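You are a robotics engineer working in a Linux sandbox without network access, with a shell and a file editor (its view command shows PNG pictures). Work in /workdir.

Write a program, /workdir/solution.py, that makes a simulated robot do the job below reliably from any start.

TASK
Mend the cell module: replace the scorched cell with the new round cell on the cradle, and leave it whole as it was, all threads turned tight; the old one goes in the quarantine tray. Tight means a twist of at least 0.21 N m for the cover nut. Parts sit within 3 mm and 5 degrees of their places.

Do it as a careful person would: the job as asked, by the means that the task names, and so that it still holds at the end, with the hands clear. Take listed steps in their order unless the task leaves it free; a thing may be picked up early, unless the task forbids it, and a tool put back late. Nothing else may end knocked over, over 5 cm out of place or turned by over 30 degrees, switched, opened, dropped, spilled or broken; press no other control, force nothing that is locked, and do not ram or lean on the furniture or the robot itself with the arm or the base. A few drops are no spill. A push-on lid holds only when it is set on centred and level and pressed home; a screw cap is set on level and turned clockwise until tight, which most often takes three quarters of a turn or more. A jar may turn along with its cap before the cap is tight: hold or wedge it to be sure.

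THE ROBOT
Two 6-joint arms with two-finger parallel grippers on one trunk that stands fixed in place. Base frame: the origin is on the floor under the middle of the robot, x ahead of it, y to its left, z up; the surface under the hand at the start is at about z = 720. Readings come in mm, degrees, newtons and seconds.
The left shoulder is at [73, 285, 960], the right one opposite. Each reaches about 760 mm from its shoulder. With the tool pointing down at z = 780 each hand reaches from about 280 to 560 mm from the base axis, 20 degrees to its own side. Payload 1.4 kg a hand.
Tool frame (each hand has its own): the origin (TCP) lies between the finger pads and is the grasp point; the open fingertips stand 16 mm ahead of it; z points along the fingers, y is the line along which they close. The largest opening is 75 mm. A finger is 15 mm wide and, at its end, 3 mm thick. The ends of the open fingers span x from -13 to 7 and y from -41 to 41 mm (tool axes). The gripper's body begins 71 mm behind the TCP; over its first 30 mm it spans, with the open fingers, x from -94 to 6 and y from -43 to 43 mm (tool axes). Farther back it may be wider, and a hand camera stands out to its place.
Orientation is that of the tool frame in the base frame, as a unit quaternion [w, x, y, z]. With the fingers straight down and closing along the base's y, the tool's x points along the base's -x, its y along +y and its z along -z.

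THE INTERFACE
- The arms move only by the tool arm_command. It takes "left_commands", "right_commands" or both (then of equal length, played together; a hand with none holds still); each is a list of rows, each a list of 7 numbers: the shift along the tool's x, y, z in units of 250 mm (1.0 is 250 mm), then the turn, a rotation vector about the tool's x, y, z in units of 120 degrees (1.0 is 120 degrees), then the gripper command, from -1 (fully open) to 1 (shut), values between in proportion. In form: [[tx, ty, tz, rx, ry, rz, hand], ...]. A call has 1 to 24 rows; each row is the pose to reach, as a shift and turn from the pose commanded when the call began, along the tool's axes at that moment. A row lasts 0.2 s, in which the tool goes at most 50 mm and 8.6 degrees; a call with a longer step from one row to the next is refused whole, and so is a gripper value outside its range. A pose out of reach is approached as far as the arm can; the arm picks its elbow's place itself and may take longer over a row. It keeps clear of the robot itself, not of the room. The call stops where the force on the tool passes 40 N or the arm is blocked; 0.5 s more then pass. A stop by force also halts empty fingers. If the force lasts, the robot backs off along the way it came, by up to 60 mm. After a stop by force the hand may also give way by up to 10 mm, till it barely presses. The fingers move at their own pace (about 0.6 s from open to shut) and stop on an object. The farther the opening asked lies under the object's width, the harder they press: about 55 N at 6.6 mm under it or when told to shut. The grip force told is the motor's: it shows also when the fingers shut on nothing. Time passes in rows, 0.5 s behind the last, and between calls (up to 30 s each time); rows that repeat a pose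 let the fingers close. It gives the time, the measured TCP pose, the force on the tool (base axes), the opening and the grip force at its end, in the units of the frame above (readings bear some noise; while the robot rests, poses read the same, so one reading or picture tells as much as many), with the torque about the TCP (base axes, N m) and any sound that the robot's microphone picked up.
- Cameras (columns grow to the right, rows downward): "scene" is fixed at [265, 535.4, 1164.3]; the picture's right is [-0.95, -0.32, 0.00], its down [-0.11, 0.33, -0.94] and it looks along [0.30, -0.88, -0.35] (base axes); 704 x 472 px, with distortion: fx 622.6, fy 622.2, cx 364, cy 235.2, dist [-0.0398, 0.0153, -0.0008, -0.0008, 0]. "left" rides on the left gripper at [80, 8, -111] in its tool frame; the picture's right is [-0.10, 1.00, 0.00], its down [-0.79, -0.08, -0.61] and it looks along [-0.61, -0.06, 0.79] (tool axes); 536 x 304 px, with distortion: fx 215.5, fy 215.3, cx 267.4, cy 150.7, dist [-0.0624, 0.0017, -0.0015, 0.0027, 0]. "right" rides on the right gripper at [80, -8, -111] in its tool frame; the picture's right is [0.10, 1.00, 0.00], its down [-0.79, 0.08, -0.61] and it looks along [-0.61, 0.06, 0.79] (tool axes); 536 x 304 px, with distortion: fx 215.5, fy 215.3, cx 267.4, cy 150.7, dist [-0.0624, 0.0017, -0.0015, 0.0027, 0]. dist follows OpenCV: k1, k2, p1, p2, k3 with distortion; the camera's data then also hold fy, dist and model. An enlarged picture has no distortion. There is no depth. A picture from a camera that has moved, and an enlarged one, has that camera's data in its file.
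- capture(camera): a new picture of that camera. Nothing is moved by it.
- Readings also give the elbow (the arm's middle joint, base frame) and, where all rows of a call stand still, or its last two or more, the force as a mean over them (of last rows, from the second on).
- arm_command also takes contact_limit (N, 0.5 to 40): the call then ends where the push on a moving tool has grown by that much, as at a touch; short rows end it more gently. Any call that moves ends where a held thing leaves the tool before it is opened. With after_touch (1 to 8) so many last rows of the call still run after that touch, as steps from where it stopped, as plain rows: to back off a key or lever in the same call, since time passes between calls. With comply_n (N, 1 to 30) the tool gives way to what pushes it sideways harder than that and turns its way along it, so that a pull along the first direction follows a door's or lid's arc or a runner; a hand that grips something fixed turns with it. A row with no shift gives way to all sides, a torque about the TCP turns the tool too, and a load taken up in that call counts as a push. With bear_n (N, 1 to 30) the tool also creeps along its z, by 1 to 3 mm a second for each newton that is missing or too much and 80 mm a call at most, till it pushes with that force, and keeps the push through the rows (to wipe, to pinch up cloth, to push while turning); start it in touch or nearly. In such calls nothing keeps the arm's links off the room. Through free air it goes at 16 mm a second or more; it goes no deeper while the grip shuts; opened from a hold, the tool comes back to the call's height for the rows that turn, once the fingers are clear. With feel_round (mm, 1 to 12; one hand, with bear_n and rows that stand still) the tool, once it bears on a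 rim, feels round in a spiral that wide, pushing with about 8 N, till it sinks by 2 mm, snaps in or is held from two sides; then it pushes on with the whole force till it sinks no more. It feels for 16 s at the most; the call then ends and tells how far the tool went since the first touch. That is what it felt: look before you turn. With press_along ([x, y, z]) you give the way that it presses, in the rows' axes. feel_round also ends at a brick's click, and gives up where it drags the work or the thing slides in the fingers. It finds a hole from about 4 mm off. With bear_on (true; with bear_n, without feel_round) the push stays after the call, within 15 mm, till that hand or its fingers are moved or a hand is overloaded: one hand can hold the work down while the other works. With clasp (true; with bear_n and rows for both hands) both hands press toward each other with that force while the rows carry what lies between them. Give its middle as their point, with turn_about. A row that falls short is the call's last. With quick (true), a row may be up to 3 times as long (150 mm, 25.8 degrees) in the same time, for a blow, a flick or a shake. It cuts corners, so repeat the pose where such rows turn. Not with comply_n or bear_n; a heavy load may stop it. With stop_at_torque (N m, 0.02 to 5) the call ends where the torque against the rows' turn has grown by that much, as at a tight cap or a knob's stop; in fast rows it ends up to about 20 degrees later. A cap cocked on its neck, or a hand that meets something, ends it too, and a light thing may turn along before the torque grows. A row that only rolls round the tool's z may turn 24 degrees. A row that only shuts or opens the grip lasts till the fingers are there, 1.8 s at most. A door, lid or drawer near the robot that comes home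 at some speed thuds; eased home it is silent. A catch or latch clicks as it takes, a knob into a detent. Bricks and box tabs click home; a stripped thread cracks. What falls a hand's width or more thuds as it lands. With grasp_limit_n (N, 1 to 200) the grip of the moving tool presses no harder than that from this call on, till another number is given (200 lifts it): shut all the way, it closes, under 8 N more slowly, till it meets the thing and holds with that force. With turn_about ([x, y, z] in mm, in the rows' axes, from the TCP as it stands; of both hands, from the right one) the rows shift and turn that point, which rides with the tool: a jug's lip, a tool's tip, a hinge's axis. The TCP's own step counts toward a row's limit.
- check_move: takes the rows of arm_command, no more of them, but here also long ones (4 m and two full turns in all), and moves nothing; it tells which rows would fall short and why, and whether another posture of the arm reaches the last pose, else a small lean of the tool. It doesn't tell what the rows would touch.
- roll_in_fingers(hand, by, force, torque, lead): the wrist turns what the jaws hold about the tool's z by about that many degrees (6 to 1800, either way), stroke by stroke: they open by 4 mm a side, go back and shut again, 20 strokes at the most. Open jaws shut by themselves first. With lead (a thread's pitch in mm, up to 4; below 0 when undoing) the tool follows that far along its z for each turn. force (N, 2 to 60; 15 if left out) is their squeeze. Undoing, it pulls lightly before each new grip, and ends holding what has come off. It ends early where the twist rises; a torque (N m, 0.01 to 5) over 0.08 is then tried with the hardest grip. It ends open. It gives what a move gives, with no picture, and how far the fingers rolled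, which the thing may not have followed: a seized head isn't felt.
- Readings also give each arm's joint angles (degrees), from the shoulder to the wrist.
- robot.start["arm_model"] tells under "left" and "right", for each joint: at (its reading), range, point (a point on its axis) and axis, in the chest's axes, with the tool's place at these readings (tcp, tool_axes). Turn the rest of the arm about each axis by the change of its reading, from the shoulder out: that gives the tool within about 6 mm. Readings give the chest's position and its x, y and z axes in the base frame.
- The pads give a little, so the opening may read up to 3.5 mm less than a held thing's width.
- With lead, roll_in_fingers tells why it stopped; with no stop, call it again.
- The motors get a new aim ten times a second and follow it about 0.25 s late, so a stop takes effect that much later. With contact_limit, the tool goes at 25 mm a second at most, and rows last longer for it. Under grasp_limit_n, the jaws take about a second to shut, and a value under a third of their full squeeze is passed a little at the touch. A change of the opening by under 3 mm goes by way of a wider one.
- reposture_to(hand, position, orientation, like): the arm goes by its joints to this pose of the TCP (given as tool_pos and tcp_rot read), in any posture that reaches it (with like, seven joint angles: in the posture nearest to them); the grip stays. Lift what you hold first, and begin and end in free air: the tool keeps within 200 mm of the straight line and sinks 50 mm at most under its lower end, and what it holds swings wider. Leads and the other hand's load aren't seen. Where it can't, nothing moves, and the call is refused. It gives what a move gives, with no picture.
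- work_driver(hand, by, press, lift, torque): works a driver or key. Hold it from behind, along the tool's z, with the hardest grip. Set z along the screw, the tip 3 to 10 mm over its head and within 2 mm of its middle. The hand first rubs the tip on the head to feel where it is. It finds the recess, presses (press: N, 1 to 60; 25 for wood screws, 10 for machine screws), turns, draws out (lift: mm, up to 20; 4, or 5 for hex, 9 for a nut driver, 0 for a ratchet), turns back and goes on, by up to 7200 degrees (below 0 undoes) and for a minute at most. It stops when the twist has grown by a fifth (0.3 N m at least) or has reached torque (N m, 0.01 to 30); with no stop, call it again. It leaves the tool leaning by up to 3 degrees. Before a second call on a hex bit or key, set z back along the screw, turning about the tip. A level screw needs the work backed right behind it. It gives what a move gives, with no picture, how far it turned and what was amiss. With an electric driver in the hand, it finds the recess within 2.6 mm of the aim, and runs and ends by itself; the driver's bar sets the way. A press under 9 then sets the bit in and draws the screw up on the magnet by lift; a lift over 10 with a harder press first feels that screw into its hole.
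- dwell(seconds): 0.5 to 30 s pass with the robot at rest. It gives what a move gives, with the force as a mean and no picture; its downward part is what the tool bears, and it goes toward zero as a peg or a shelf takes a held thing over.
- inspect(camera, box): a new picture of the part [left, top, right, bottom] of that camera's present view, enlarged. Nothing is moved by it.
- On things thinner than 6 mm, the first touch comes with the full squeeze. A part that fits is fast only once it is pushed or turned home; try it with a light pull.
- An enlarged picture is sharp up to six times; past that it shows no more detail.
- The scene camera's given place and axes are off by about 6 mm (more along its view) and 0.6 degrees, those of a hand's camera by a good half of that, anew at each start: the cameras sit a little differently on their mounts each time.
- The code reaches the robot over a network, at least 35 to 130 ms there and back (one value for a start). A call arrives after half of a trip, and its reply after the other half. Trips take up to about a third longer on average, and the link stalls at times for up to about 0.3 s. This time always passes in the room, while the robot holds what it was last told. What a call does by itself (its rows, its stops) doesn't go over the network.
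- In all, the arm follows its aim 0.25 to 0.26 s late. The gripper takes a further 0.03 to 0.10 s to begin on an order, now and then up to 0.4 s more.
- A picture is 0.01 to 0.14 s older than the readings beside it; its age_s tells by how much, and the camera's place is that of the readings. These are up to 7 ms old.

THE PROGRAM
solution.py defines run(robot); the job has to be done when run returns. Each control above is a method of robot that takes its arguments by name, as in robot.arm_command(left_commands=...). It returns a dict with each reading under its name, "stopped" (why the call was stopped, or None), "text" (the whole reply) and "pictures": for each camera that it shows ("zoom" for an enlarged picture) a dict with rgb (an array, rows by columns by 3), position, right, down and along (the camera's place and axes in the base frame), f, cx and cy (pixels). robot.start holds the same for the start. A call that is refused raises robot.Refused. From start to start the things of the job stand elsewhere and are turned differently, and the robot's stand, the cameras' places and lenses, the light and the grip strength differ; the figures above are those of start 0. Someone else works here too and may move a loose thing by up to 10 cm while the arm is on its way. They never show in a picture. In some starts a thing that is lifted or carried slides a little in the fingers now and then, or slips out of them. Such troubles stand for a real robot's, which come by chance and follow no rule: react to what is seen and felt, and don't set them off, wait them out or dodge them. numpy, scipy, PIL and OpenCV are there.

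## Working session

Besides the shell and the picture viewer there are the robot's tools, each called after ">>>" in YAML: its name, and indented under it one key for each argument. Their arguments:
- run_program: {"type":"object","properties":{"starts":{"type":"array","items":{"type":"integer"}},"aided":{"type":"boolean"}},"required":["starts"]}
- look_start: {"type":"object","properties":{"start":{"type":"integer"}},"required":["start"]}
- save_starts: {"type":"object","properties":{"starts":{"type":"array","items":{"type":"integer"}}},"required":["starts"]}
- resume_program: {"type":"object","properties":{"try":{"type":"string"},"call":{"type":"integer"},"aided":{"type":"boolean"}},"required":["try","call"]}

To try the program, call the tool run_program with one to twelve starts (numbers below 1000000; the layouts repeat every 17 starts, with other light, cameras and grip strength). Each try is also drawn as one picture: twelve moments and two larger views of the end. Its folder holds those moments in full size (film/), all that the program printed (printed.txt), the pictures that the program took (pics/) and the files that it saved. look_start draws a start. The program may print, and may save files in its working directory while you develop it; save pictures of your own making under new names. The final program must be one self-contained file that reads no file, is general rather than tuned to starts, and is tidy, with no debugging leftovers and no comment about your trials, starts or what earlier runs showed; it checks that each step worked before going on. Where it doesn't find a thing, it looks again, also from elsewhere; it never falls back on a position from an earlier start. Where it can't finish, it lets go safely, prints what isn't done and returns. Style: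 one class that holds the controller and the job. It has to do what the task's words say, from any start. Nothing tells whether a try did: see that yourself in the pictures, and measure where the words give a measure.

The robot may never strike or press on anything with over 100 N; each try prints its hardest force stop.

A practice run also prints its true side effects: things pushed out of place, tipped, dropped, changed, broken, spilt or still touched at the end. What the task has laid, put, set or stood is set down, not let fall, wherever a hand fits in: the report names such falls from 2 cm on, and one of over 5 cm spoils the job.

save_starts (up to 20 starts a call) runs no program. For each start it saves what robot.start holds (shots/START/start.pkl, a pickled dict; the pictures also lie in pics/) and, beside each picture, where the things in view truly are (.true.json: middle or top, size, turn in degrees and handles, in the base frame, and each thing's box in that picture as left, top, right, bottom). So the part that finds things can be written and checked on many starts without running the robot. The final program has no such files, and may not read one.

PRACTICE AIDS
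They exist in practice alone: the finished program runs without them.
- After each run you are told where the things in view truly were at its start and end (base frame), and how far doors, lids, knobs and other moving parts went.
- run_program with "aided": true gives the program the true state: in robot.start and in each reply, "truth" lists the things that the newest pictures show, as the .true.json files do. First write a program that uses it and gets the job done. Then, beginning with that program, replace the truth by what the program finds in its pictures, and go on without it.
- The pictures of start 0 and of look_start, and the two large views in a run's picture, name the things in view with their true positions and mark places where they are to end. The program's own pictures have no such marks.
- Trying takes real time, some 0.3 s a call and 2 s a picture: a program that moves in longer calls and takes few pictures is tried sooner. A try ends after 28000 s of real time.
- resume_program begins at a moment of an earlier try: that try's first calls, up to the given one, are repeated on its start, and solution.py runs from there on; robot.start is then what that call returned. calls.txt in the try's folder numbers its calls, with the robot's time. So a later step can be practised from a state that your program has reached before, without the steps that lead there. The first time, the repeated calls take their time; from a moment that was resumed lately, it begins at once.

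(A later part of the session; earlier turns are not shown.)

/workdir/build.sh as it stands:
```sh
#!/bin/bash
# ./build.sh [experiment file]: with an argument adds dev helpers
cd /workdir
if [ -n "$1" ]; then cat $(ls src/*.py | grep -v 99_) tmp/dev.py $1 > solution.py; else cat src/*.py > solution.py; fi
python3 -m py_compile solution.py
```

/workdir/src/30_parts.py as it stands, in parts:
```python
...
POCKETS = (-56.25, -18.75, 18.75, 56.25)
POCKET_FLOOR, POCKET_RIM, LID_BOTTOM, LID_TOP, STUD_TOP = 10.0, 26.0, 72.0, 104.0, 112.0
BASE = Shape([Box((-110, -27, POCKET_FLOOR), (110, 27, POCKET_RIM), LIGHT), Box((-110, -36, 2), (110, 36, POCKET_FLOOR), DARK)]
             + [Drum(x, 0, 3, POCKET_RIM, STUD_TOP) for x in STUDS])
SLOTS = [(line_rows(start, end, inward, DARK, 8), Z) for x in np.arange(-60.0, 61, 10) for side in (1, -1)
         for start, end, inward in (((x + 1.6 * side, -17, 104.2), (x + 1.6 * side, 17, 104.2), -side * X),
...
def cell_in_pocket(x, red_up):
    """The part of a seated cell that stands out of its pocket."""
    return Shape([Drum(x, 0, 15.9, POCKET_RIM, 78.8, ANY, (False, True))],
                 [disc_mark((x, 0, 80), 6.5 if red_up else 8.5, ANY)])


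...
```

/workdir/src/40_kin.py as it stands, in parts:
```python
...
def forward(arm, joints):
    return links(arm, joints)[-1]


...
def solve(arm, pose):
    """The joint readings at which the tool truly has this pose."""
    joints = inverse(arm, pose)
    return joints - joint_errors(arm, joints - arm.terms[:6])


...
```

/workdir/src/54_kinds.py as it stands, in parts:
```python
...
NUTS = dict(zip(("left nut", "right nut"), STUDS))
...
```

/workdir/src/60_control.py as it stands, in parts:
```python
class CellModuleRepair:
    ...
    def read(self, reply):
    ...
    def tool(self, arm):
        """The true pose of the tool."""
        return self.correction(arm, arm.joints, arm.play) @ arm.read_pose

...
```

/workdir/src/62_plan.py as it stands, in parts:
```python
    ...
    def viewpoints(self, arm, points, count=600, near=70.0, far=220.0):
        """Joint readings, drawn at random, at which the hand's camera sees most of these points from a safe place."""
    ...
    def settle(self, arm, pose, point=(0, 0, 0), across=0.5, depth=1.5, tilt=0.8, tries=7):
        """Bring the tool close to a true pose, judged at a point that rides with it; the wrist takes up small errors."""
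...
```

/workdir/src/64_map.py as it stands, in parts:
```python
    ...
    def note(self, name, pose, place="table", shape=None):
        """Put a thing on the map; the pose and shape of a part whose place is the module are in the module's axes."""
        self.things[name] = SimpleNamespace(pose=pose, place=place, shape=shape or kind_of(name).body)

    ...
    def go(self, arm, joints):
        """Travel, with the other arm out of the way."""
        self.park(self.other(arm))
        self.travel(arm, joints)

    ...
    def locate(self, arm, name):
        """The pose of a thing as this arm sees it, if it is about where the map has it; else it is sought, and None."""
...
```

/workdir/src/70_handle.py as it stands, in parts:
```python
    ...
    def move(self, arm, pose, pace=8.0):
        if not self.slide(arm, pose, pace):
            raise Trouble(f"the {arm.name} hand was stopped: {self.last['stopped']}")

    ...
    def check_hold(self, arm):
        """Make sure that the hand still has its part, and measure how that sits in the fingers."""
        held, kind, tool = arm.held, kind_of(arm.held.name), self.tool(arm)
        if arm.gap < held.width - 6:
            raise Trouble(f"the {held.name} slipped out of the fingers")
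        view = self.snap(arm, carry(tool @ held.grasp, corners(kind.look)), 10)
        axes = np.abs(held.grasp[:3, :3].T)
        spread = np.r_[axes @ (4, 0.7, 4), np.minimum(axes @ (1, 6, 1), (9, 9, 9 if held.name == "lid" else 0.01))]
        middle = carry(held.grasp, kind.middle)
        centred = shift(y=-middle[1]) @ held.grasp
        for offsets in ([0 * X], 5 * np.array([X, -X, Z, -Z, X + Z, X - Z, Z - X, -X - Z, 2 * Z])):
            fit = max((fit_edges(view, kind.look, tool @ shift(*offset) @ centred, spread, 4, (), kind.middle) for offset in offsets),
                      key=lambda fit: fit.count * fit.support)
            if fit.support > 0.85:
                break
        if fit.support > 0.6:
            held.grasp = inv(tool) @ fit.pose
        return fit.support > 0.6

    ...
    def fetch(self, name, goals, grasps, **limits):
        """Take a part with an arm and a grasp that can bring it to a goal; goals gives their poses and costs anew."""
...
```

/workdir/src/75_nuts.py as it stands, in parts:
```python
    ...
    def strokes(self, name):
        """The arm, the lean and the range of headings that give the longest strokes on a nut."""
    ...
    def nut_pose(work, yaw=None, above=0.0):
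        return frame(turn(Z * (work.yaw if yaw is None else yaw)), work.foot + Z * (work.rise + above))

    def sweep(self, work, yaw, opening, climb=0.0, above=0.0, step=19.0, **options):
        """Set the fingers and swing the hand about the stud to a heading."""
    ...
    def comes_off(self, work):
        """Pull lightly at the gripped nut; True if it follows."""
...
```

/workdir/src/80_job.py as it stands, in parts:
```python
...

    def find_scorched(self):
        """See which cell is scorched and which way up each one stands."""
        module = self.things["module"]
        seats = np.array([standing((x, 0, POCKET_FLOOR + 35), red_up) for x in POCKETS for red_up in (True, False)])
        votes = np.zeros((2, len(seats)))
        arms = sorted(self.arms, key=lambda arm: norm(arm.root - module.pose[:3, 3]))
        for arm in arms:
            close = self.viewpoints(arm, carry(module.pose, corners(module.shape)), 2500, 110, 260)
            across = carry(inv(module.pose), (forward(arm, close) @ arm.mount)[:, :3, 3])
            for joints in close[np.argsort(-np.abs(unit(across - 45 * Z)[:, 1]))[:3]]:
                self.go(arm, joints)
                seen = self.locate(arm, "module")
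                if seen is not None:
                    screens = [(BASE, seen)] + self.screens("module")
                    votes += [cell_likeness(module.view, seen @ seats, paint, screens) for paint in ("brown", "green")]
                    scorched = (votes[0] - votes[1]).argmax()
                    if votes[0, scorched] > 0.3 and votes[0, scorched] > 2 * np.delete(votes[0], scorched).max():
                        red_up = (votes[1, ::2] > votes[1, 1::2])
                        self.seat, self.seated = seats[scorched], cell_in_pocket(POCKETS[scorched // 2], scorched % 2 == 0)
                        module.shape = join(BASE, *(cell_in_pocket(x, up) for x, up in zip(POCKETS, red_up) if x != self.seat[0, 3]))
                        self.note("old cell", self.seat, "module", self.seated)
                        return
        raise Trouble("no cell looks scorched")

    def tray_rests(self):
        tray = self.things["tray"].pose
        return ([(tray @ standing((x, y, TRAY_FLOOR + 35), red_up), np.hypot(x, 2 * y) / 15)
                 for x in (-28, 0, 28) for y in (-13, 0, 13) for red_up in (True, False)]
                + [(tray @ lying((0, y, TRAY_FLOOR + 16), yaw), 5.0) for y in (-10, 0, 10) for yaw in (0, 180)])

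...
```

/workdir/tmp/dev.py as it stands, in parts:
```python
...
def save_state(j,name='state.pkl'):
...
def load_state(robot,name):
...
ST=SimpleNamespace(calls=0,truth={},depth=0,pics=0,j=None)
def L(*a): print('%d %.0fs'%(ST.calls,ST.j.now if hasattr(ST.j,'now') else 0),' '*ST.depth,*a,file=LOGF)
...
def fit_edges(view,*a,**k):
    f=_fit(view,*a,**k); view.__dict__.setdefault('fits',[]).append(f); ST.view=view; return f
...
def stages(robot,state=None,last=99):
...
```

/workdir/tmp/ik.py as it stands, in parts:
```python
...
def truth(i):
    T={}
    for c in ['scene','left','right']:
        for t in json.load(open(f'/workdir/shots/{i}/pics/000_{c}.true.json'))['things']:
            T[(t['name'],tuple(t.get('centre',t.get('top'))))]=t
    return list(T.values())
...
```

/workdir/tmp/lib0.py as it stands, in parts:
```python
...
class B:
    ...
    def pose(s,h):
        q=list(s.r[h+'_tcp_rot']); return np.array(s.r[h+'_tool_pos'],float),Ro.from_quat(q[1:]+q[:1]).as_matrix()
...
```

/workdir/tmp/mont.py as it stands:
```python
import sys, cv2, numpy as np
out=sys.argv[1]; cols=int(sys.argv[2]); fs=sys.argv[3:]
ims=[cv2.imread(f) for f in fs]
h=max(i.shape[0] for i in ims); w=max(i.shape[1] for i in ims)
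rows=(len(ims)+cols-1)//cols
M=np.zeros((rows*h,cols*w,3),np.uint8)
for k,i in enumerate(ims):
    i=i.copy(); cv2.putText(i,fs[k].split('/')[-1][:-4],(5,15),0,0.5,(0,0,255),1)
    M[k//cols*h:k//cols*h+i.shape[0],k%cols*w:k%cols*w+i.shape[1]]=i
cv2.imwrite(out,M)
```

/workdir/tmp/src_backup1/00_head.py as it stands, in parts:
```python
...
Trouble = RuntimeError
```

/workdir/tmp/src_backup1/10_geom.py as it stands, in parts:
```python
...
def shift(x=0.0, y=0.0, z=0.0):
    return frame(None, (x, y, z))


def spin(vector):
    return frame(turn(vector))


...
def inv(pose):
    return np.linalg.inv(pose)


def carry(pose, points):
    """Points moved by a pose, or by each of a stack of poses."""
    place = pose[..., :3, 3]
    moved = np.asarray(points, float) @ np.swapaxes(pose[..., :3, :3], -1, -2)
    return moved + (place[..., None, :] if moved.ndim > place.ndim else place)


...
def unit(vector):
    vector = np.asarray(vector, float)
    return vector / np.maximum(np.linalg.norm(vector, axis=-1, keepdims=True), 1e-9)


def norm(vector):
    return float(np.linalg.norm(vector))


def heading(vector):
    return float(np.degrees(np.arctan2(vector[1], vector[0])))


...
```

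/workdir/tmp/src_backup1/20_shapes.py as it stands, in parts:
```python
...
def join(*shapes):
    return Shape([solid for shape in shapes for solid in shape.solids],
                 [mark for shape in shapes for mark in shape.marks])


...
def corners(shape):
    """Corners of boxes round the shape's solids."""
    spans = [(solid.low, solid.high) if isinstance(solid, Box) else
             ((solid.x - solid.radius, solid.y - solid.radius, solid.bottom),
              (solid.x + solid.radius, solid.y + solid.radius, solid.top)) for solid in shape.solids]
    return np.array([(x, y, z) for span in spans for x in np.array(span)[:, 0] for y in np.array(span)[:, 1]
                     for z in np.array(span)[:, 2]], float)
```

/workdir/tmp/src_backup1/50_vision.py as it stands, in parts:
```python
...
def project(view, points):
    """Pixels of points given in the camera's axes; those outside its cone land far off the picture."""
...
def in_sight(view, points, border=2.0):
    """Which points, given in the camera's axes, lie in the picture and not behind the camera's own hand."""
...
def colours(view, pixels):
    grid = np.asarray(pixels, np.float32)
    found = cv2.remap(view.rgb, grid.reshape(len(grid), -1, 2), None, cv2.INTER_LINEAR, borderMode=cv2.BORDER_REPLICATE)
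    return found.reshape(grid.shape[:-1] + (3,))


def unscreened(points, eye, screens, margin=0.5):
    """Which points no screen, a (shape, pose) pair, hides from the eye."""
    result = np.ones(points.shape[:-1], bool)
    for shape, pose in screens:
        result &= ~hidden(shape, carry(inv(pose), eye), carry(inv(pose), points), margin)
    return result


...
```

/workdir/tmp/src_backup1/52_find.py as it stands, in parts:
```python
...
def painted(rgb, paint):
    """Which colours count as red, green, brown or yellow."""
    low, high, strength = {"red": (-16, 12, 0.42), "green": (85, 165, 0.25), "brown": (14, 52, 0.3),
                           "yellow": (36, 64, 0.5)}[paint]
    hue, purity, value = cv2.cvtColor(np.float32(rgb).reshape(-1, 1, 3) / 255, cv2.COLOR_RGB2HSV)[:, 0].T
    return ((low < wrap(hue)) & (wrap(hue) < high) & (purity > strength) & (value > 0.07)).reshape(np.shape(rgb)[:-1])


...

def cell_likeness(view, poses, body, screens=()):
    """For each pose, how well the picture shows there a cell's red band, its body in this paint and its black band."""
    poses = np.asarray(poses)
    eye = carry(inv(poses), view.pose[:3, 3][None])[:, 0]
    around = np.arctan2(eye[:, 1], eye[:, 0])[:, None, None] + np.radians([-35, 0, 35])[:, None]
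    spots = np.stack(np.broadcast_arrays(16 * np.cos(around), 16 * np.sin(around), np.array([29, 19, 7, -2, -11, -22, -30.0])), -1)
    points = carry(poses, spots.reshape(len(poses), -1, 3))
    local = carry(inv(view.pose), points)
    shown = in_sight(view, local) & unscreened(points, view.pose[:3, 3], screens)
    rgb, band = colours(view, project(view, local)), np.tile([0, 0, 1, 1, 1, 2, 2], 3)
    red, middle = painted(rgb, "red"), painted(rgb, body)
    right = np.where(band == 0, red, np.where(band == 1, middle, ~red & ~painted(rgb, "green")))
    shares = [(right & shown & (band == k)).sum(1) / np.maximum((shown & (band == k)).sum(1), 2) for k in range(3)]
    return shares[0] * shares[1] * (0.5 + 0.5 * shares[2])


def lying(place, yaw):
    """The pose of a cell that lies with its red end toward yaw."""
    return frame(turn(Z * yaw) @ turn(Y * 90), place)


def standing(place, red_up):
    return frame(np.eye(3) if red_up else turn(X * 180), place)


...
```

```bash
cd /workdir; sed -n '/===== 1/,/===== 2/p' runs/027_start0/log.txt | cut -c1-210; sed -n '/===== 3/,$p' runs/027_start0/log.txt | cut -c1-200; grep -h -E "MOVED|SOUND|STOPPED|comes_off| slide" runs/027_start{2,8,14}/log.txt | cut -c1-150
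```

```text
62 148s  ===== 1 taking the left nut off
62 148s  strokes left nut = work(R G(172 w27) -88..127 yaw 20 rise 0.0)  (0)
65 166s  examine R module = <479.0 -227.2 719.5 h-124.5 z(0.00 -0.01)> [0.87 158] T[480.0, -216.0, 776.0] y-123.0 t0 (1)
67 171s  sweep work(R G(172 w27) -88..127 yaw -88 rise 0.0) -87.6 42.0 = True err[-1.4  1.3 -1.9] J3 49 F[13.  4. -1.] Mz 0.05 M[480.0, -216.0, 776.0] y-123.0 N[531.0, -137.0, 833.0] y-123.0 (1)
70 174s  settle R = False err[0.4 0.2 1. ] [-0.1  0.   0.1] (3)
71 175s  close R left nut G(172 w27) = None gap 25.6 55 (1)
72 179s  sweep work(R G(172 w27) -88..127 yaw 127 rise 0.6) 127.4 None 0.6 = True err[ 0.9 -2.7  0.9] J3 50 F[12.  5.  1.] Mz -0.13 M[480.0, -216.0, 776.0] y-123.0 N[531.0, -137.0, 834.0] y92.0 (1)
73 184s  sweep work(R G(172 w27) -88..127 yaw -88 rise 0.6) -87.6 42.0 = True err[-1.7  0.9 -1.8] J3 50 F[13.  5.  1.] Mz 0.06 M[480.0, -216.0, 776.0] y-123.0 N[531.0, -137.0, 834.0] y92.0 (1)
74 185s  settle R = True err[-1.   1.  -1.8] [0.1 0.1 0.3] (1)
75 186s  close R left nut G(172 w27) = None gap 25.9 55 (1)
76 190s  sweep work(R G(172 w27) -88..127 yaw 127 rise 1.2) 127.4 None 0.6 = True err[ 1.4 -3.3 -2. ] J3 50 F[11.  4.  1.] Mz -0.09 M[480.0, -216.0, 776.0] y-123.0 N[532.0, -137.0, 835.0] y-53.0 (1)
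77 194s  sweep work(R G(172 w27) -88..127 yaw -88 rise 1.2) -87.6 42.0 = True err[-1.9  0.5 -1.4] J3 49 F[14.  4. -0.] Mz 0.05 M[480.0, -216.0, 776.0] y-123.0 N[531.0, -137.0, 835.0] y-53.0 (1)
79 196s  settle R = True err[0.1 1.  0. ] [ 0.  -0.1  0.2] (2)
80 198s  close R left nut G(172 w27) = None gap 25.9 55 (1)
81 202s  sweep work(R G(172 w27) -88..127 yaw 127 rise 1.8) 127.4 None 0.6 = True err[ 1.2 -3.   1. ] J3 49 F[9. 2. 0.] Mz -0.13 M[480.0, -215.0, 776.0] y-123.0 N[531.0, -137.0, 835.0] y163.0 (1)
82 206s  sweep work(R G(172 w27) -88..127 yaw -88 rise 1.8) -87.6 42.0 = True err[-1.2  0.1 -1.7] J3 49 F[14.  3. -1.] Mz 0.06 M[480.0, -215.0, 776.0] y-123.0 N[531.0, -137.0, 835.0] y163.0 (1)
82 206s  settle R = True err[-1.1  0.1 -1.7] [0.  0.3 0.2] (0)
83 207s  close R left nut G(172 w27) = None gap 25.9 55 (1)
84 211s  sweep work(R G(172 w27) -88..127 yaw 127 rise 2.4) 127.4 None 0.6 = True err[ 0.8 -2.1 -2.7] J3 49 F[12.  4.  0.] Mz -0.11 M[479.0, -214.0, 776.0] y-124.0 N[531.0, -136.0, 836.0] y18.0 (1)
85 216s  sweep work(R G(172 w27) -88..127 yaw -88 rise 2.4) -87.6 42.0 = True err[-2.4  1.  -2.8] J3 50 F[14.  4. -1.] Mz 0.07 M[479.0, -214.0, 776.0] y-124.0 N[531.0, -136.0, 836.0] y18.0 (1)
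88 218s  settle R = False err[-1.7 -1.  -2. ] [ 0.1 -0.  -0.1] (3)
89 220s  close R left nut G(172 w27) = None gap 25.9 55 (1)
90 224s  sweep work(R G(172 w27) -88..127 yaw 127 rise 3.0) 127.4 None 0.6 = True err[-0.2 -0.7 -1.7] J3 49 F[ 8.  3. -0.] Mz -0.09 M[479.0, -214.0, 776.0] y-124.0 N[532.0, -136.0, 836.0] y-126.0 (1)
91 228s  sweep work(R G(172 w27) -88..127 yaw -88 rise 3.0) -87.6 42.0 = True err[-3.9 -0.5 -2.3] J3 49 F[ 7.  3. -2.] Mz 0.06 M[479.0, -214.0, 776.0] y-124.0 N[531.0, -136.0, 836.0] y-126.0 (1)
92 229s  settle R = True err[-0.2  0.5 -1.5] [ 0.1 -0.1  0.1] (1)
93 230s  close R left nut G(172 w27) = None gap 25.9 55 (1)
94 234s  sweep work(R G(172 w27) -88..127 yaw 127 rise 3.6) 127.4 None 0.6 = True err[ 0.7 -1.7 -1.5] J3 49 F[12.  4. -0.] Mz -0.12 M[479.0, -214.0, 776.0] y-124.0 N[532.0, -136.0, 837.0] y89.0 (1)
95 239s  sweep work(R G(172 w27) -88..127 yaw -88 rise 3.6) -87.6 42.0 = True err[-2.2  0.  -1.9] J3 49 F[14.  4. -0.] Mz 0.05 M[479.0, -214.0, 776.0] y-124.0 N[532.0, -136.0, 837.0] y89.0 (1)
96 240s  settle R = True err[-0.6  0.1 -1.4] [0.1 0.1 0.2] (1)
97 241s  close R left nut G(172 w27) = None gap 25.9 55 (1)
98 245s  sweep work(R G(172 w27) -88..127 yaw 127 rise 4.2) 127.4 None 0.6 = True err[ 0.7 -1.4 -0.4] J3 49 F[ 9.  2. -1.] Mz -0.09 M[479.0, -214.0, 776.0] y-124.0 N[532.0, -136.0, 838.0] y-55.0 (1)
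99 249s  sweep work(R G(172 w27) -88..127 yaw -88 rise 4.2) -87.6 42.0 = True err[-1.   0.8 -2.9] J3 49 F[11.  5. -1.] Mz 0.05 M[479.0, -214.0, 776.0] y-124.0 N[532.0, -136.0, 838.0] y-55.0 (1)
100 250s  settle R = True err[-0.4  0.9 -1.8] [-0.   0.1  0.2] (1)
101 251s  close R left nut G(172 w27) = None gap 26.3 54 (1)
102 255s  sweep work(R G(172 w27) -88..127 yaw 127 rise 4.8) 127.4 None 0.6 = True err[ 1.1 -1.5 -0.9] J3 48 F[12.  4. -0.] Mz -0.10 M[479.0, -214.0, 776.0] y-124.0 N[532.0, -136.0, 838.0] y161.0 (1)
103 260s  sweep work(R G(172 w27) -88..127 yaw -88 rise 4.8) -87.6 42.0 = True err[-2.1  0.6 -1.9] J3 48 F[14.  3.  0.] Mz 0.02 M[479.0, -214.0, 776.0] y-124.0 N[532.0, -136.0, 838.0] y161.0 (1)
104 261s  settle R = True err[-0.6  1.1 -1.5] [0.  0.3 0.1] (1)
105 262s  close R left nut G(172 w27) = None gap 26.3 55 (1)
106 266s  sweep work(R G(172 w27) -88..127 yaw 127 rise 5.4) 127.4 None 0.6 = True err[ 0.3 -1.4 -1.1] J3 49 F[11.  3. -0.] Mz -0.11 M[479.0, -214.0, 776.0] y-124.0 N[532.0, -136.0, 839.0] y16.0 (1)
107 270s  sweep work(R G(172 w27) -88..127 yaw -88 rise 5.4) -87.6 42.0 = True err[-0.6  1.  -2.1] J3 48 F[13.  4.  0.] Mz 0.05 M[479.0, -214.0, 776.0] y-124.0 N[532.0, -136.0, 839.0] y16.0 (1)
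110 273s  settle R = False err[-1.   0.7 -2.6] [0.  0.3 0.2] (3)
111 275s  close R left nut G(172 w27) = None gap 26.3 55 (1)
112 279s  MOVED module base [ 480. -216.  776. -123.    0.] -> [ 479. -213.  776. -124.    0.]
112 279s  sweep work(R G(172 w27) -88..127 yaw 127 rise 6.0) 127.4 None 0.6 = True err[ 0.  -1.5 -2.7] J3 49 F[8. 2. 0.] Mz -0.11 M[479.0, -213.0, 776.0] y-124.0 N[532.0, -136.0, 839.0] y-128.0 (1)
113 280s  slide R = True err[ -0.4   0.6 -15.6] F[-16.  -6.  -2.] (1)
114 281s  slide R 5 = True err[0.7 0.9 0. ] F[14.  4.  1.] (1)
114 281s  comes_off work(R G(172 w27) -88..127 yaw 127 rise 6.0) = False  (2)
115 285s  sweep work(R G(172 w27) -88..127 yaw -88 rise 6.0) -87.6 42.0 = True err[-2.4 -0.7 -2.7] J3 48 F[ 8.  2. -1.] Mz 0.07 M[479.0, -213.0, 776.0] y-124.0 N[532.0, -136.0, 839.0] y-128.0 (1)
118 289s  settle R = False err[2.  0.7 1.6] [ 0.1 -0.3  0.1] (3)
119 290s  close R left nut G(172 w27) = None gap 26.3 55 (1)
120 294s  sweep work(R G(172 w27) -88..127 yaw 127 rise 6.6) 127.4 None 0.6 = True err[ 1.4 -1.1  3.1] J3 48 F[13.  5.  2.] Mz -0.10 M[479.0, -214.0, 776.0] y-124.0 N[532.0, -135.0, 839.0] y87.0 (1)
121 295s  slide R = True err[0.5 0.4 0. ] F[-15.  -5.  -3.] (1)
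121 295s  comes_off work(R G(172 w27) -88..127 yaw 127 rise 6.6) = True  (1)
123 296s  check_hold R = True [0.98 44] mid[-2.   0.3 14.7] ax[-0.14  0.   -0.99] gap 25.9 model[ 532.2 -150.4  858.7] T[532.0, -136.0, 856.0] y87.0 t0 (1)
123 296s  put_aside> R
123 296s   hover> R <425.0 -75.0 720.0 h0.0 z(0.00 0.00)>
126 303s    check_hold R = True [0.96 44] mid[-1.6  0.4 14.8] ax[-0.14 -0.   -0.99] gap 25.9 model[424.6 -77.  759.6] T[423.0, -66.0, 757.0] y-20.0 t0 (1)
126 303s   hover = <425.0 -75.0 720.0 h20.0 z(-0.00 -0.00)>  (3)
126 303s   set_down> R <425.0 -75.0 720.0 h20.0 z(-0.00 -0.00)>
127 305s    settle R = True err[-0.2 -2.   0.4] [-0.1  0.3 -0.1] (0)
130 309s    lower R = 0.5 err[-1.5 -3.2  0.4] F[-4.3 -3.   8.4] (3)
130 309s    release> R
135 315s    examine R left nut = <422.9 -77.2 723.0 h0.0 z(-0.00 0.00)> [0.94 66] T[422.0, -67.0, 729.0] y-20.0 t0 (1)
135 315s  ===== 2 taking the right nut off
196 458s  ===== 3 taking the lid off
196 458s  plan lid [823] [20] = plan R G(-160 w54) <425.0 125.0 648.0 h-105.7 z(0.00 0.00)> final True legs 1  (0)
196 458s  take> R lid G(-160 w54)
199 465s   examine R module = <476.3 -224.6 720.1 h-126.4 z(-0.00 -0.01)> [1.00 243] T[477.0, -214.0, 776.0] y-124.0 t0 (1)
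200 466s   settle R = True err[ 0.3 -1.2  0.1] [-0.1  0.1  0. ] (0)
201 468s   settle R = True err[-0.1 -1.3  0.2] [ 0.1  0.1 -0. ] (0)
202 470s   close R lid G(-160 w54) = None gap 53.6 55 (1)
206 475s   check_hold R = True [0.92 194] mid[-4.8  0.7  3.6] ax[-0.34  0.   -0.94] gap 53.6 model[ 477.1 -225.6  855.8] T[478.0, -213.0, 859.0] y-125.0 t0 (1)
206 475s  take = True  (10)
206 475s  hover> R <425.0 125.0 648.0 h-105.7 z(0.00 0.00)>
208 479s   check_hold R = True [0.88 194] mid[-12.4   0.4  11.8] ax[-0.34 -0.   -0.94] gap 53.6 model[431.  134.3 765.6] T[421.0, 133.0, 766.0] y-104.0 t1 (1)
208 479s  hover = <425.0 125.0 648.0 h-105.7 z(-0.00 -0.00)>  (2)
208 479s  set_down> R <425.0 125.0 648.0 h-105.7 z(-0.00 -0.00)>
209 481s   settle R = True err[0.5 2.8 2.3] [ 0.4 -0.1  0. ] (0)
211 484s   lower R = 4.5 err[1.  4.3 4.7] F[0.6 2.6 3.2] (2)
211 484s   release> R
216 490s   examine R lid = <422.0 121.0 651.6 h-105.6 z(0.01 -0.02)> [1.00 244] T[416.0, 127.0, 742.0] y-104.0 t0 (1)
216 490s  ===== 4 finding the scorched cell
218 496s  examine R module = <475.6 -227.0 721.0 h-126.6 z(0.01 -0.01)> [0.83 484] T[477.0, -214.0, 776.0] y-124.0 t0 (1)
220 500s  examine R module = <476.0 -226.7 720.5 h-126.5 z(0.01 -0.00)> [0.86 503] T[477.0, -214.0, 776.0] y-124.0 t0 (1)
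222 502s  examine R module = <476.4 -227.7 720.1 h-126.5 z(0.01 -0.00)> [0.85 496] T[477.0, -214.0, 776.0] y-124.0 t0 (1)
225 512s  examine L module = <475.9 -228.3 721.0 h-126.4 z(0.01 0.00)> [0.86 490] T[477.0, -214.0, 776.0] y-124.0 t0 (1)
227 515s  examine L module = <475.0 -227.4 721.2 h-126.7 z(0.01 0.00)> [0.87 487] T[477.0, -214.0, 776.0] y-124.0 t0 (1)
229 518s  examine L module = <475.0 -227.5 718.8 h-126.2 z(0.01 -0.00)> [0.85 498] T[477.0, -214.0, 776.0] y-124.0 t0 (1)
229 518s  Traceback (most recent call last):
  File "solution.py", line 1870, in stages
    try: step()
         ~~~~^^
  File "solution.py", line 1647, in find_scorched
    raise Trouble("no cell looks scorched")
RuntimeError: no cell looks scorched

97 224s  slide R = True err[ -3.2   0.  -14.8] F[-11.  -1. -11.] (1)
98 225s  slide R 5 = True err[-1.7  1.5  0.1] F[5. 0. 3.] (1)
98 225s  comes_off work(R G(172 w27) -99..116 yaw 116 rise 6.0) = False  (2)
103 238s  slide R = True err[0.1 0.  0.8] F[-1.  0. -4.] (1)
103 238s  comes_off work(R G(172 w27) -99..116 yaw 116 rise 6.6) = True  (1)
163 382s  MOVED module base [ 518. -346.  776. -101.    0.] -> [ 514. -344.  778. -100.    1.]
163 382s  slide R = True err[ -3.5   1.2 -12.6] F[-10.   4. -11.] (1)
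164 383s  slide R 5 = True err[-2.4  0.2 -0.7] F[ 5. -2.  1.] (1)
164 383s  comes_off work(R G(172 w27) -122..93 yaw 93 rise 6.0) = False  (2)
169 396s  slide R = True err[-1.  -0.7 -1.3] F[-2.  2. -4.] (1)
169 396s  comes_off work(R G(172 w27) -122..93 yaw 93 rise 6.6) = True  (1)
104 283s  slide L = True err[ -2.1  -0.1 -13. ] F[ -9.   1. -12.] (1)
105 284s  slide L 5 = True err[-0.6  0.8 -0.1] F[ 8. -3.  4.] (1)
105 284s  comes_off work(L G(172 w27) -125..90 yaw 90 rise 6.0) = False  (2)
110 297s  slide L = True err[-1.2 -0.6 -2.1] F[-0.  2. -5.] (1)
110 297s  comes_off work(L G(172 w27) -125..90 yaw 90 rise 6.6) = True  (1)
220 507s  slide R = True err[ -0.3  -0.  -14. ] F[-16.  -6.  -2.] (1)
221 508s  slide R 5 = True err[-0.9 -0.9  1.2] F[16.  6.  1.] (1)
221 508s  comes_off work(R G(144 w27) -31..89 yaw 89 rise 5.7) = False  (2)
228 520s  slide R = True err[ -0.2   0.2 -14.5] F[-16.  -7.  -5.] (1)
229 521s  slide R 5 = True err[-1.6 -0.6  0.6] F[12.  5. -1.] (1)
229 521s  comes_off work(R G(144 w27) -31..89 yaw 89 rise 6.0) = False  (2)
236 533s  slide R = True err[-0.   1.3  0.2] F[-14.  -5.  -2.] (1)
236 533s  comes_off work(R G(144 w27) -31..89 yaw 89 rise 6.3) = True  (1)
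115 294s  slide L = True err[ -3.2   0.8 -12.6] F[-10.   4. -10.] (1)
116 296s  slide L 5 = True err[-1.3  0.7 -0. ] F[ 0. -1.  3.] (1)
116 296s  comes_off work(L G(172 w27) -135..80 yaw 80 rise 6.0) = False  (2)
123 310s  slide L = True err[ 1.2 -1.2 -0.4] F[ 3. -1. -1.] (1)
123 310s  comes_off work(L G(172 w27) -135..80 yaw 80 rise 6.6) = True  (1)
194 461s  slide R = True err[ -2.5  -0.5 -13.3] F[ -7.  -1. -11.] (1)
195 462s  slide R 5 = True err[-1.6  0.1 -1.2] F[1. 1. 4.] (1)
195 462s  comes_off work(R G(172 w27) -80..135 yaw 135 rise 6.0) = False  (2)
201 476s  slide R = True err[ 0.5  0.2 -0.6] F[-2.  1. -3.] (1)
201 476s  comes_off work(R G(172 w27) -80..135 yaw 135 rise 6.6) = True  (1)
```

```bash
cd /workdir; ls runs/027_start0/v2[01]*; python3 tmp/mont.py m.png 2 runs/027_start0/v206* runs/027_start0/v208* runs/027_start0/v218* runs/027_start0/v225*; for s in 2 8 14; do sed -n '/===== 3/,/===== 4/p' runs/027_start$s/log.txt | grep -E "check_hold|examine|lower|plan" | cut -c1-200; done
```

```text
runs/027_start0/v206_held.jpg
runs/027_start0/v208_held.jpg
runs/027_start0/v216_lid.jpg
runs/027_start0/v218_module.jpg
184 421s  plan lid [567] [20] = plan R G(-175 w54) <400.0 -375.0 648.0 h-98.3 z(0.00 0.00)> final True legs 1  (0)
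187 427s   examine R module = <515.1 -341.4 719.7 h-99.8 z(0.01 0.00)> [1.00 217] T[514.0, -345.0, 776.0] y-100.0 t0 (1)
201 444s   check_hold R = True [0.99 150] mid[-1.5  0.   1.2] ax[ 0.09 -0.   -1.  ] gap 53.8 model[ 515.2 -340.3  857.1] T[512.0, -345.0, 860.0] y-100.0 t0 (1)
203 448s   check_hold R = True [1.00 151] mid[-1.7  0.1  1.5] ax[ 0.09 -0.   -1.  ] gap 53.8 model[ 400.1 -373.2  768.6] T[397.0, -376.0, 773.0] y-99.0 t0 (1)
207 455s   lower R = 0.4 err[2.2 0.1 0.4] F[-3.8  0.3  6.2] (3)
212 461s   examine R lid = <401.0 -374.6 648.8 h-98.2 z(0.00 0.00)> [1.00 219] T[399.0, -377.0, 742.0] y-99.0 t0 (1)
249 552s  plan lid [407] [20] = plan L G(170 w54) <575.0 400.0 648.0 h-6.8 z(0.00 0.00)> final True legs 1  (0)
253 563s   examine L module = <513.3 60.0 719.9 h-67.8 z(0.00 0.01)> [1.00 243] T[515.0, 72.0, 776.0] y-67.0 t0 (1)
265 577s   check_hold L = True [0.98 171] mid[-5.3  0.5  0.1] ax[-0.16 -0.   -0.99] gap 54.0 model[512.8  62.5 853.9] T[515.0, 71.0, 858.0] y-67.0 t0 (1)
267 582s   check_hold L = True [0.95 167] mid[-5.9  0.1  0. ] ax[-0.16 -0.01 -0.99] gap 54.0 model[573.1 397.  762.8] T[570.0, 406.0, 767.0] y-6.0 t1 (1)
273 590s   lower L = -0.2 err[-0.8 -1.3 -0.2] F[-18.5  -4.6   2.7] (3)
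278 597s   examine L lid = <573.8 400.1 647.8 h-6.8 z(0.00 -0.01)> [1.00 243] T[572.0, 406.0, 742.0] y-6.0 t0 (1)
215 496s  plan lid [11] [20] = plan R G(-160 w54) <600.0 -225.0 648.0 h-113.4 z(0.00 0.00)> final True legs 1  (0)
218 502s   examine R module = <452.8 -28.8 719.0 h-94.1 z(0.01 -0.01)> [0.92 226] T[460.0, -28.0, 776.0] y-93.0 t0 (1)
230 517s   check_hold R = True [0.84 179] mid[-5.2  0.8  1.8] ax[-0.34  0.   -0.94] gap 53.7 model[453.8 -29.5 857.1] T[461.0, -28.0, 860.0] y-94.0 t0 (1)
232 522s   check_hold R = True [0.94 202] mid[-5.6  0.4  2.3] ax[-0.34  0.   -0.94] gap 53.7 model[ 603.6 -223.6  772.2] T[611.0, -221.0, 778.0] y-113.0 t1 (1)
236 528s   lower R = -2.3 err[ 6.2  1.6 -2.3] F[12.6  1.   2.6] (3)
241 534s   examine R lid = <603.9 -223.8 646.2 h-113.5 z(0.00 -0.00)> [1.00 246] T[612.0, -220.0, 742.0] y-113.0 t0 (1)
```

View /workdir/m.png

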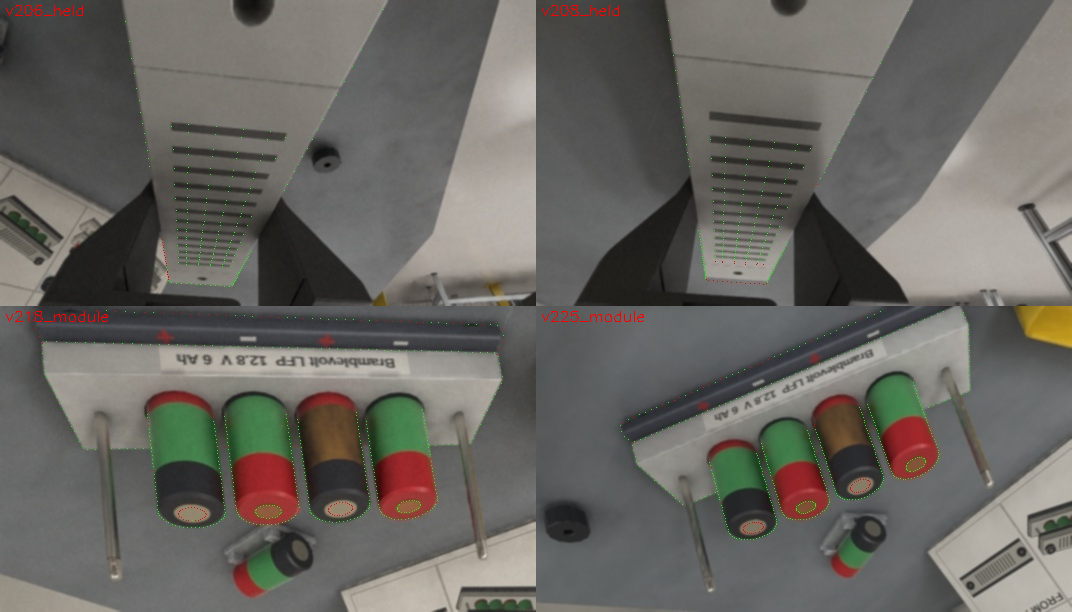

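```bash
cd /workdir; python3 - <<'EOF'
p='src/52_find.py'; s=open(p).read()
old=s[s.index('def cell_likeness'):s.index('def lying')]
new='''def paint_share(view, poses, heights, paint, screens=()):
    """For cells at these poses, how much of the side that faces the camera shows this paint at these heights."""
    poses = np.asarray(poses)
    eye = carry(inv(poses), view.pose[:3, 3][None])[:, 0]
    around = np.arctan2(eye[:, 1], eye[:, 0])[:, None, None] + np.radians([-35, 0, 35])[:, None]
    spots = np.stack(np.broadcast_arrays(16 * np.cos(around), 16 * np.sin(around), np.array(heights, float)), -1)
    points = carry(poses, spots.reshape(len(poses), -1, 3))
    local = carry(inv(view.pose), points)
    shown = in_sight(view, local) & unscreened(points, view.pose[:3, 3], screens)
    return (painted(colours(view, project(view, local)), paint) & shown).sum(1) / np.maximum(shown.sum(1), 2)


def cell_likeness(view, poses, body, screens=()):
    """For each pose, how well the picture shows there a cell's red band, its body in this paint and its black band."""
    red, middle, black = (paint_share(view, poses, heights, paint, screens)
                          for heights, paint in (((29, 19), "red"), ((7, -2, -11), body), ((-22, -30), "black")))
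    return red * middle * (0.5 + 0.5 * black)


'''
s=s.replace(old,new)
s=s.replace('''    """Which colours count as red, green, brown or yellow."""
''','''    """Which colours count as red, green, brown, yellow or black."""
    if paint == "black":
        return ~painted(rgb, "red") & ~painted(rgb, "green")
''')
open(p,'w').write(s)
p='src/80_job.py'; s=open(p).read()
old=s[s.index('    def find_scorched'):s.index('    def tray_rests')]
new='''    def find_scorched(self):
        """See which cell is scorched and which way up each one stands."""
        module = self.things["module"]
        seats = np.array([shift(x, 0, POCKET_FLOOR + 35) for x in POCKETS])
        for arm in sorted(self.arms, key=lambda arm: norm(arm.root - module.pose[:3, 3])):
            close = self.viewpoints(arm, carry(module.pose, corners(module.shape)), 2500, 110, 260)
            across = carry(inv(module.pose), (forward(arm, close) @ arm.mount)[:, :3, 3])
            for joints in close[np.argsort(-np.abs(unit(across - 45 * Z)[:, 1]))[:3]]:
                self.go(arm, joints)
                seen = self.locate(arm, "module")
                if seen is None:
                    continue
                brown, green, red = (paint_share(module.view, seen @ seats, heights, paint) for heights, paint in
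                                     (((-8, 0, 8), "brown"), ((-8, 0, 8), "green"), ((21, 26, 31), "red")))
                scorched, red_up = (brown - green).argmax(), red > 0.5
                if brown[scorched] > 0.4 and np.delete(green, scorched).min() > 0.5 and np.abs(red - 0.5).min() > 0.2:
                    cells = [cell_in_pocket(x, up) for x, up in zip(POCKETS, red_up)]
                    self.seat, self.seated = standing(seats[scorched, :3, 3], red_up[scorched]), cells.pop(scorched)
                    module.shape = join(BASE, *cells)
                    self.note("old cell", self.seat, "module", self.seated)
                    return
        raise Trouble("no cell looks scorched")

'''
s=s.replace(old,new); open(p,'w').write(s)
p='src/70_handle.py'; s=open(p).read()
old=s[s.index('        for offsets in ([0 * X], 5'):s.index('        if fit.support > 0.6:\n            held.grasp')]
new='''
        def best(guesses):
            return max((fit_edges(view, kind.look, guess, spread, 4, (), kind.middle) for guess in guesses),
                       key=lambda fit: fit.count * fit.support)

        fit = best([tool @ centred])
        if fit.support < 0.9:
            fit = best(tool @ shift(x, 0, z) @ centred for x in (-5, 0, 5) for z in (-5, 0, 5, 10))
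        if held.name == "lid":
            fit = best(fit.pose @ shift(x) for x in (0, -SLOT_PITCH, SLOT_PITCH))
'''
s=s.replace(old,new); open(p,'w').write(s)
p='src/30_parts.py'; s=open(p).read()
s=s.replace('SLOTS = [','SLOT_PITCH = 10.0\nSLOTS = [').replace('np.arange(-60.0, 61, 10)','np.arange(-6, 7) * SLOT_PITCH'); open(p,'w').write(s)
EOF
grep -h "===== 4" runs/027_start*/log.txt
cat > tmp/e.py <<'EOF'
import glob
def run(robot):
    for f in glob.glob('/workdir/runs/027_start*/s4.pkl'):
        j=load_state(robot,f)
        if norm(j.arms[1].read_pose[:3,3]-robot.start['right_tool_pos'])+norm(j.arms[0].read_pose[:3,3]-robot.start['left_tool_pos'])<3: return stages(robot,f)
    print('no state')
EOF
./build.sh tmp/e.py; grep -n "^21[4-7]" runs/027_start0/calls.txt | cut -c1-100; cat runs/027_start0/calls.txt | sed -n 214,218p | cut -c1-100
```

```text
216 490s  ===== 4 finding the scorched cell
241 534s  ===== 4 finding the scorched cell
212 461s  ===== 4 finding the scorched cell
278 597s  ===== 4 finding the scorched cell
214:214 488.1 s arm_command
215:215 490.3 s arm_command
216:216 490.4 s inspect
217:217 496.4 s arm_command
214 488.1 s arm_command
215 490.3 s arm_command
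216 490.4 s inspect
217 496.4 s arm_command
218 496.5 s inspect
```

```bash
cd /workdir; cat > tmp/e.py <<'EOF'
def nt(j,work,tag):
    n=min(ST.truth['cover nut'],key=lambda t:norm(np.array(t['centre'])-work.foot)); t=ST.truth.get('module base',[{}])[0]
    P=j.tool(work.arm)@inv(work.grasp.pose)
    L(tag,'rise %.1f'%(P[2,3]-work.foot[2]),'xy',(P[:3,3]-work.foot)[:2].round(1),'F',work.arm.force,'Mz',work.arm.moment[2],'lag6 %.1f'%(work.arm.aim-work.arm.joints)[5],n['centre'],n['yaw'],n['tilt'],t.get('centre'),t.get('yaw'))
def run(robot):
    j=load_state(robot,'/workdir/runs/027_start0/s3.pkl'); ST.calls=j.calls; ST.j=j
    name='left nut'; work=j.strokes(name); arm=work.arm; work.rise=6.0
    j.fetch(name,lambda:[(j.nut_pose(work),0.0)],[work.grasp],arms=[arm])
    def regr():
        g=inv(arm.held.grasp); g=spin(-Z*heading(-g[:3,0]))@g; arm.held.grasp=inv(g); work.grasp=work.grasp._replace(pose=g)
    regr(); work.yaw=work.high
    j.go(arm,solve(arm,j.nut_pose(work,above=25)@work.grasp.pose))
    j.check_hold(arm); regr()
    module=j.locate(arm,'module'); work.foot=carry(module,(NUTS[name],0,LID_TOP))
    j.move(arm,j.nut_pose(work,above=6)@work.grasp.pose,4)
    j.settle(arm,j.nut_pose(work,above=5)@work.grasp.pose,arm.held.grasp[:3,3],across=0.4,depth=1.5,tilt=0.6)
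    module=j.locate(arm,'module'); work.foot=carry(module,(NUTS[name],0,LID_TOP)); nt(j,work,'over')
    j.settle(arm,j.nut_pose(work,above=5)@work.grasp.pose,arm.held.grasp[:3,3],across=0.4,depth=1.5,tilt=0.6)
    for d in (2,0,-3,-6,-9):
        j.move(arm,j.nut_pose(work,above=d)@work.grasp.pose,2); nt(j,work,'down %d'%d)
    print(sorted(ST.truth['cover nut'][0].items()))
    pickle.dump({k:v for k,v in vars(work).items() if k not in('arm','grasp')},open('work.pkl','wb')); save_state(j,'n1.pkl'); L('saved')
    for k in range(10):
        j.sweep(work,work.yaw-20,None,-20/360,above=-8,step=4); nt(j,work,'turn')
    L(j.comes_off(work)); nt(j,work,'pulled')
EOF
./build.sh tmp/e.py
```

```text
(no output)
```

>>> resume_program:
  try: "027_start0"
  call: 196
  aided: true

```text
start 0: the program ran to its end; ended at 524 s after 41 calls; force stops 0; side effects: rw nut0 is still touched; picture: runs/028_start0/film.png
truly, at the start (base frame, mm): module base middle [480.0, -216.0, 776.0], turned -123.0 degrees; round cell middle [511.0, -168.0, 765.0], turned -123.0 degrees; round cell middle [470.0, -231.0, 765.0], turned -123.0 degrees; round cell middle [450.0, -263.0, 765.0], turned -123.0 degrees; round cell middle [631.0, -333.0, 741.0], turned 16.0 degrees; cell comb middle [480.0, -216.0, 798.0], turned -123.0 degrees; module cover middle [480.0, -216.0, 814.0], turned -123.0 degrees; cover nut middle [531.0, -137.0, 833.0], turned -123.0 degrees; cover nut middle [429.0, -295.0, 833.0], turned -123.0 degrees; scorched cell middle [490.0, -200.0, 765.0], turned -123.0 degrees; bin top [590.0, -23.0, 724.0], turned -162.0 degrees; quarantine tray middle [590.0, -23.0, 737.0], turned -162.0 degrees; cradle middle [631.0, -333.0, 726.0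], turned -74.0 degrees
truly, at the end (base frame, mm): module base middle [477.0, -213.0, 776.0], turned -124.0 degrees; round cell middle [509.0, -167.0, 765.0], turned -124.0 degrees; round cell middle [466.0, -228.0, 765.0], turned -124.0 degrees; round cell middle [445.0, -259.0, 765.0], turned -125.0 degrees; round cell middle [631.0, -333.0, 741.0], turned 16.0 degrees; cell comb middle [477.0, -213.0, 798.0], turned -125.0 degrees; module cover middle [477.0, -213.0, 814.0], turned -125.0 degrees; cover nut middle [530.0, -136.0, 839.0], turned -126.0 degrees; cover nut middle [380.0, -386.0, 729.0], turned -47.0 degrees; scorched cell middle [488.0, -197.0, 765.0], turned -124.0 degrees; bin top [590.0, -23.0, 724.0], turned -162.0 degrees; quarantine tray middle [590.0, -23.0, 737.0], turned -162.0 degrees; cradle middle [631.0, -333.0, 726.0], turned -74.0 degrees; leaflet middle [835.0, -116.0, 853.0], turned -85.0 degrees
[('centre', [530.0, -136.0, 839.0]), ('foot_top_z', [830.0, 848.0]), ('name', 'cover nut'), ('size', [28.0, 27.0, 18.0]), ('tilt', 0), ('yaw', 73.0)]
```

```bash
cd /workdir; grep -v " sweep " runs/028*/log.txt | cut -c1-190
```

```text
196 458s  strokes left nut = work(R G(172 w27) -87..123 yaw 18 rise 0.0)  (0)
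196 458s  plan left nut [1] [1] = plan R G(172 w27) <533.0 -150.5 830.0 h17.5 z(0.00 0.00)> final True legs 1  (0)
196 458s  take> R left nut G(172 w27)
199 465s   examine R left nut = <423.7 -79.4 722.9 h0.0 z(-0.00 0.00)> [0.97 68] T[422.0, -67.0, 729.0] y-20.0 t0 (1)
200 466s   settle R = True err[ 0.4 -0.1  0.3] [0.  0.1 0.2] (0)
203 470s   settle R = True err[1.  1.1 1.1] [0.  0.1 0.2] (2)
204 471s   close R left nut G(172 w27) = None gap 26.6 55 (1)
208 475s   check_hold R = True [0.98 46] mid[-0.6  0.5 15.8] ax[-0.12 -0.02 -0.99] gap 26.6 model[421.6 -79.8 758. ] T[420.0, -70.0, 754.0] y-20.0 t2 (1)
208 475s  take = True  (12)
210 481s  check_hold R = True [0.94 44] mid[-0.9 -0.2 15.3] ax[-0.13 -0.02 -0.99] gap 26.6 model[ 534.5 -147.6  865.9] T[533.0, -134.0, 863.0] y73.0 t2 (1)
211 481s  examine R module = <476.1 -224.4 719.5 h-126.3 z(-0.00 -0.00)> [0.89 359] T[477.0, -214.0, 776.0] y-124.0 t0 (1)
219 490s  settle R = False err[-0.7 -1.6 -0.4] [-0.1  0.1  0.2] (7)
220 490s  examine R module = <475.1 -225.5 720.5 h-126.3 z(-0.00 -0.00)> [0.89 354] T[477.0, -214.0, 776.0] y-124.0 t0 (1)
220 490s  over rise 10.0 xy [ 0.1 -0. ] F [-5.  -1.  -0.8] Mz -0.09 lag6 -0.6 [530.0, -136.0, 842.0] 73.0 1 [477.0, -214.0, 776.0] -124.0
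220 490s  settle R = True err[ 0.1 -0.  -1. ] [-0.1  0.3  0.1] (0)
221 492s  down 2 rise 7.4 xy [ 0.1 -0.7] F [13.5  5.   1.1] Mz 0.06 lag6 0.7 [529.0, -135.0, 840.0] 73.0 0 [477.0, -213.0, 776.0] -124.0
222 493s  down 0 rise 7.2 xy [ 0.2 -0.3] F [15.3  5.1  1.8] Mz 0.08 lag6 0.4 [529.0, -135.0, 840.0] 73.0 0 [477.0, -213.0, 776.0] -124.0
223 494s  down -3 rise 6.7 xy [ 0.4 -0.4] F [ 2.7 -0.6  4.4] Mz 0.05 lag6 0.4 [530.0, -136.0, 839.0] 73.0 0 [477.0, -213.0, 776.0] -124.0
224 496s  down -6 rise 5.6 xy [ 0.3 -0.4] F [9.9 3.9 7.4] Mz 0.03 lag6 0.4 [530.0, -136.0, 839.0] 73.0 0 [477.0, -213.0, 776.0] -124.0
225 498s  down -9 rise 5.0 xy [ 0.3 -0.4] F [4.  1.1 8.7] Mz 0.04 lag6 0.4 [530.0, -136.0, 839.0] 73.0 0 [477.0, -213.0, 776.0] -124.0
225 498s  saved
226 500s  turn rise 6.0 xy [ 0.2 -1.6] F [-9.7 -3.6  2.4] Mz 0.11 lag6 1.0 [529.0, -136.0, 839.0] 53.0 0 [477.0, -213.0, 776.0] -124.0
227 503s  turn rise 5.9 xy [ 0.2 -1.6] F [-12.   -4.2   0.9] Mz 0.12 lag6 0.8 [530.0, -136.0, 839.0] 33.0 0 [477.0, -213.0, 776.0] -124.0
228 505s  turn rise 5.7 xy [ 0.  -0.9] F [-9.3 -3.6  1.8] Mz 0.08 lag6 0.9 [530.0, -136.0, 839.0] 13.0 0 [477.0, -213.0, 776.0] -124.0
229 507s  turn rise 5.7 xy [ 0.1 -1.1] F [-15.8  -5.5   0.9] Mz 0.11 lag6 1.1 [530.0, -136.0, 839.0] -7.0 0 [477.0, -213.0, 776.0] -124.0
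230 510s  turn rise 6.1 xy [-0.2 -1. ] F [-6.3 -2.5  2.6] Mz 0.13 lag6 1.0 [530.0, -136.0, 839.0] -27.0 0 [477.0, -213.0, 776.0] -124.0
231 512s  turn rise 5.9 xy [-0.1 -0.7] F [-2.3 -1.8  3.7] Mz 0.14 lag6 1.0 [530.0, -136.0, 839.0] -47.0 0 [477.0, -213.0, 776.0] -124.0
232 514s  turn rise 5.9 xy [ 0.2 -0.7] F [5.  1.8 2.2] Mz 0.11 lag6 1.2 [530.0, -136.0, 839.0] -66.0 0 [477.0, -213.0, 776.0] -124.0
233 517s  turn rise 6.2 xy [-0.1 -0.5] F [6.1 1.5 1.9] Mz 0.12 lag6 1.1 [530.0, -136.0, 839.0] -86.0 0 [477.0, -213.0, 776.0] -124.0
234 519s  turn rise 5.9 xy [ 0.1 -0.4] F [12.6  4.6  4. ] Mz 0.09 lag6 1.1 [530.0, -136.0, 839.0] -106.0 0 [477.0, -213.0, 776.0] -124.0
235 522s  turn rise 6.0 xy [-0.   0.2] F [12.8  3.5  3.2] Mz 0.11 lag6 1.2 [530.0, -136.0, 839.0] -126.0 0 [477.0, -213.0, 776.0] -124.0
236 523s  slide R = True err[ -0.8  -0.7 -15. ] F[-14.  -5.  -6.] (1)
237 524s  slide R 5 = True err[-0.4  0.2  0.4] F[15.  6.  2.] (1)
237 524s  comes_off work(R G(173 w27) -87..123 yaw -77 rise 5.4) = False  (2)
237 524s  False
237 524s  pulled rise 6.4 xy [-0.4  0.4] F [14.9  5.9  2.1] Mz 0.04 lag6 0.0 [530.0, -136.0, 839.0] -126.0 0 [477.0, -213.0, 776.0] -124.0
```

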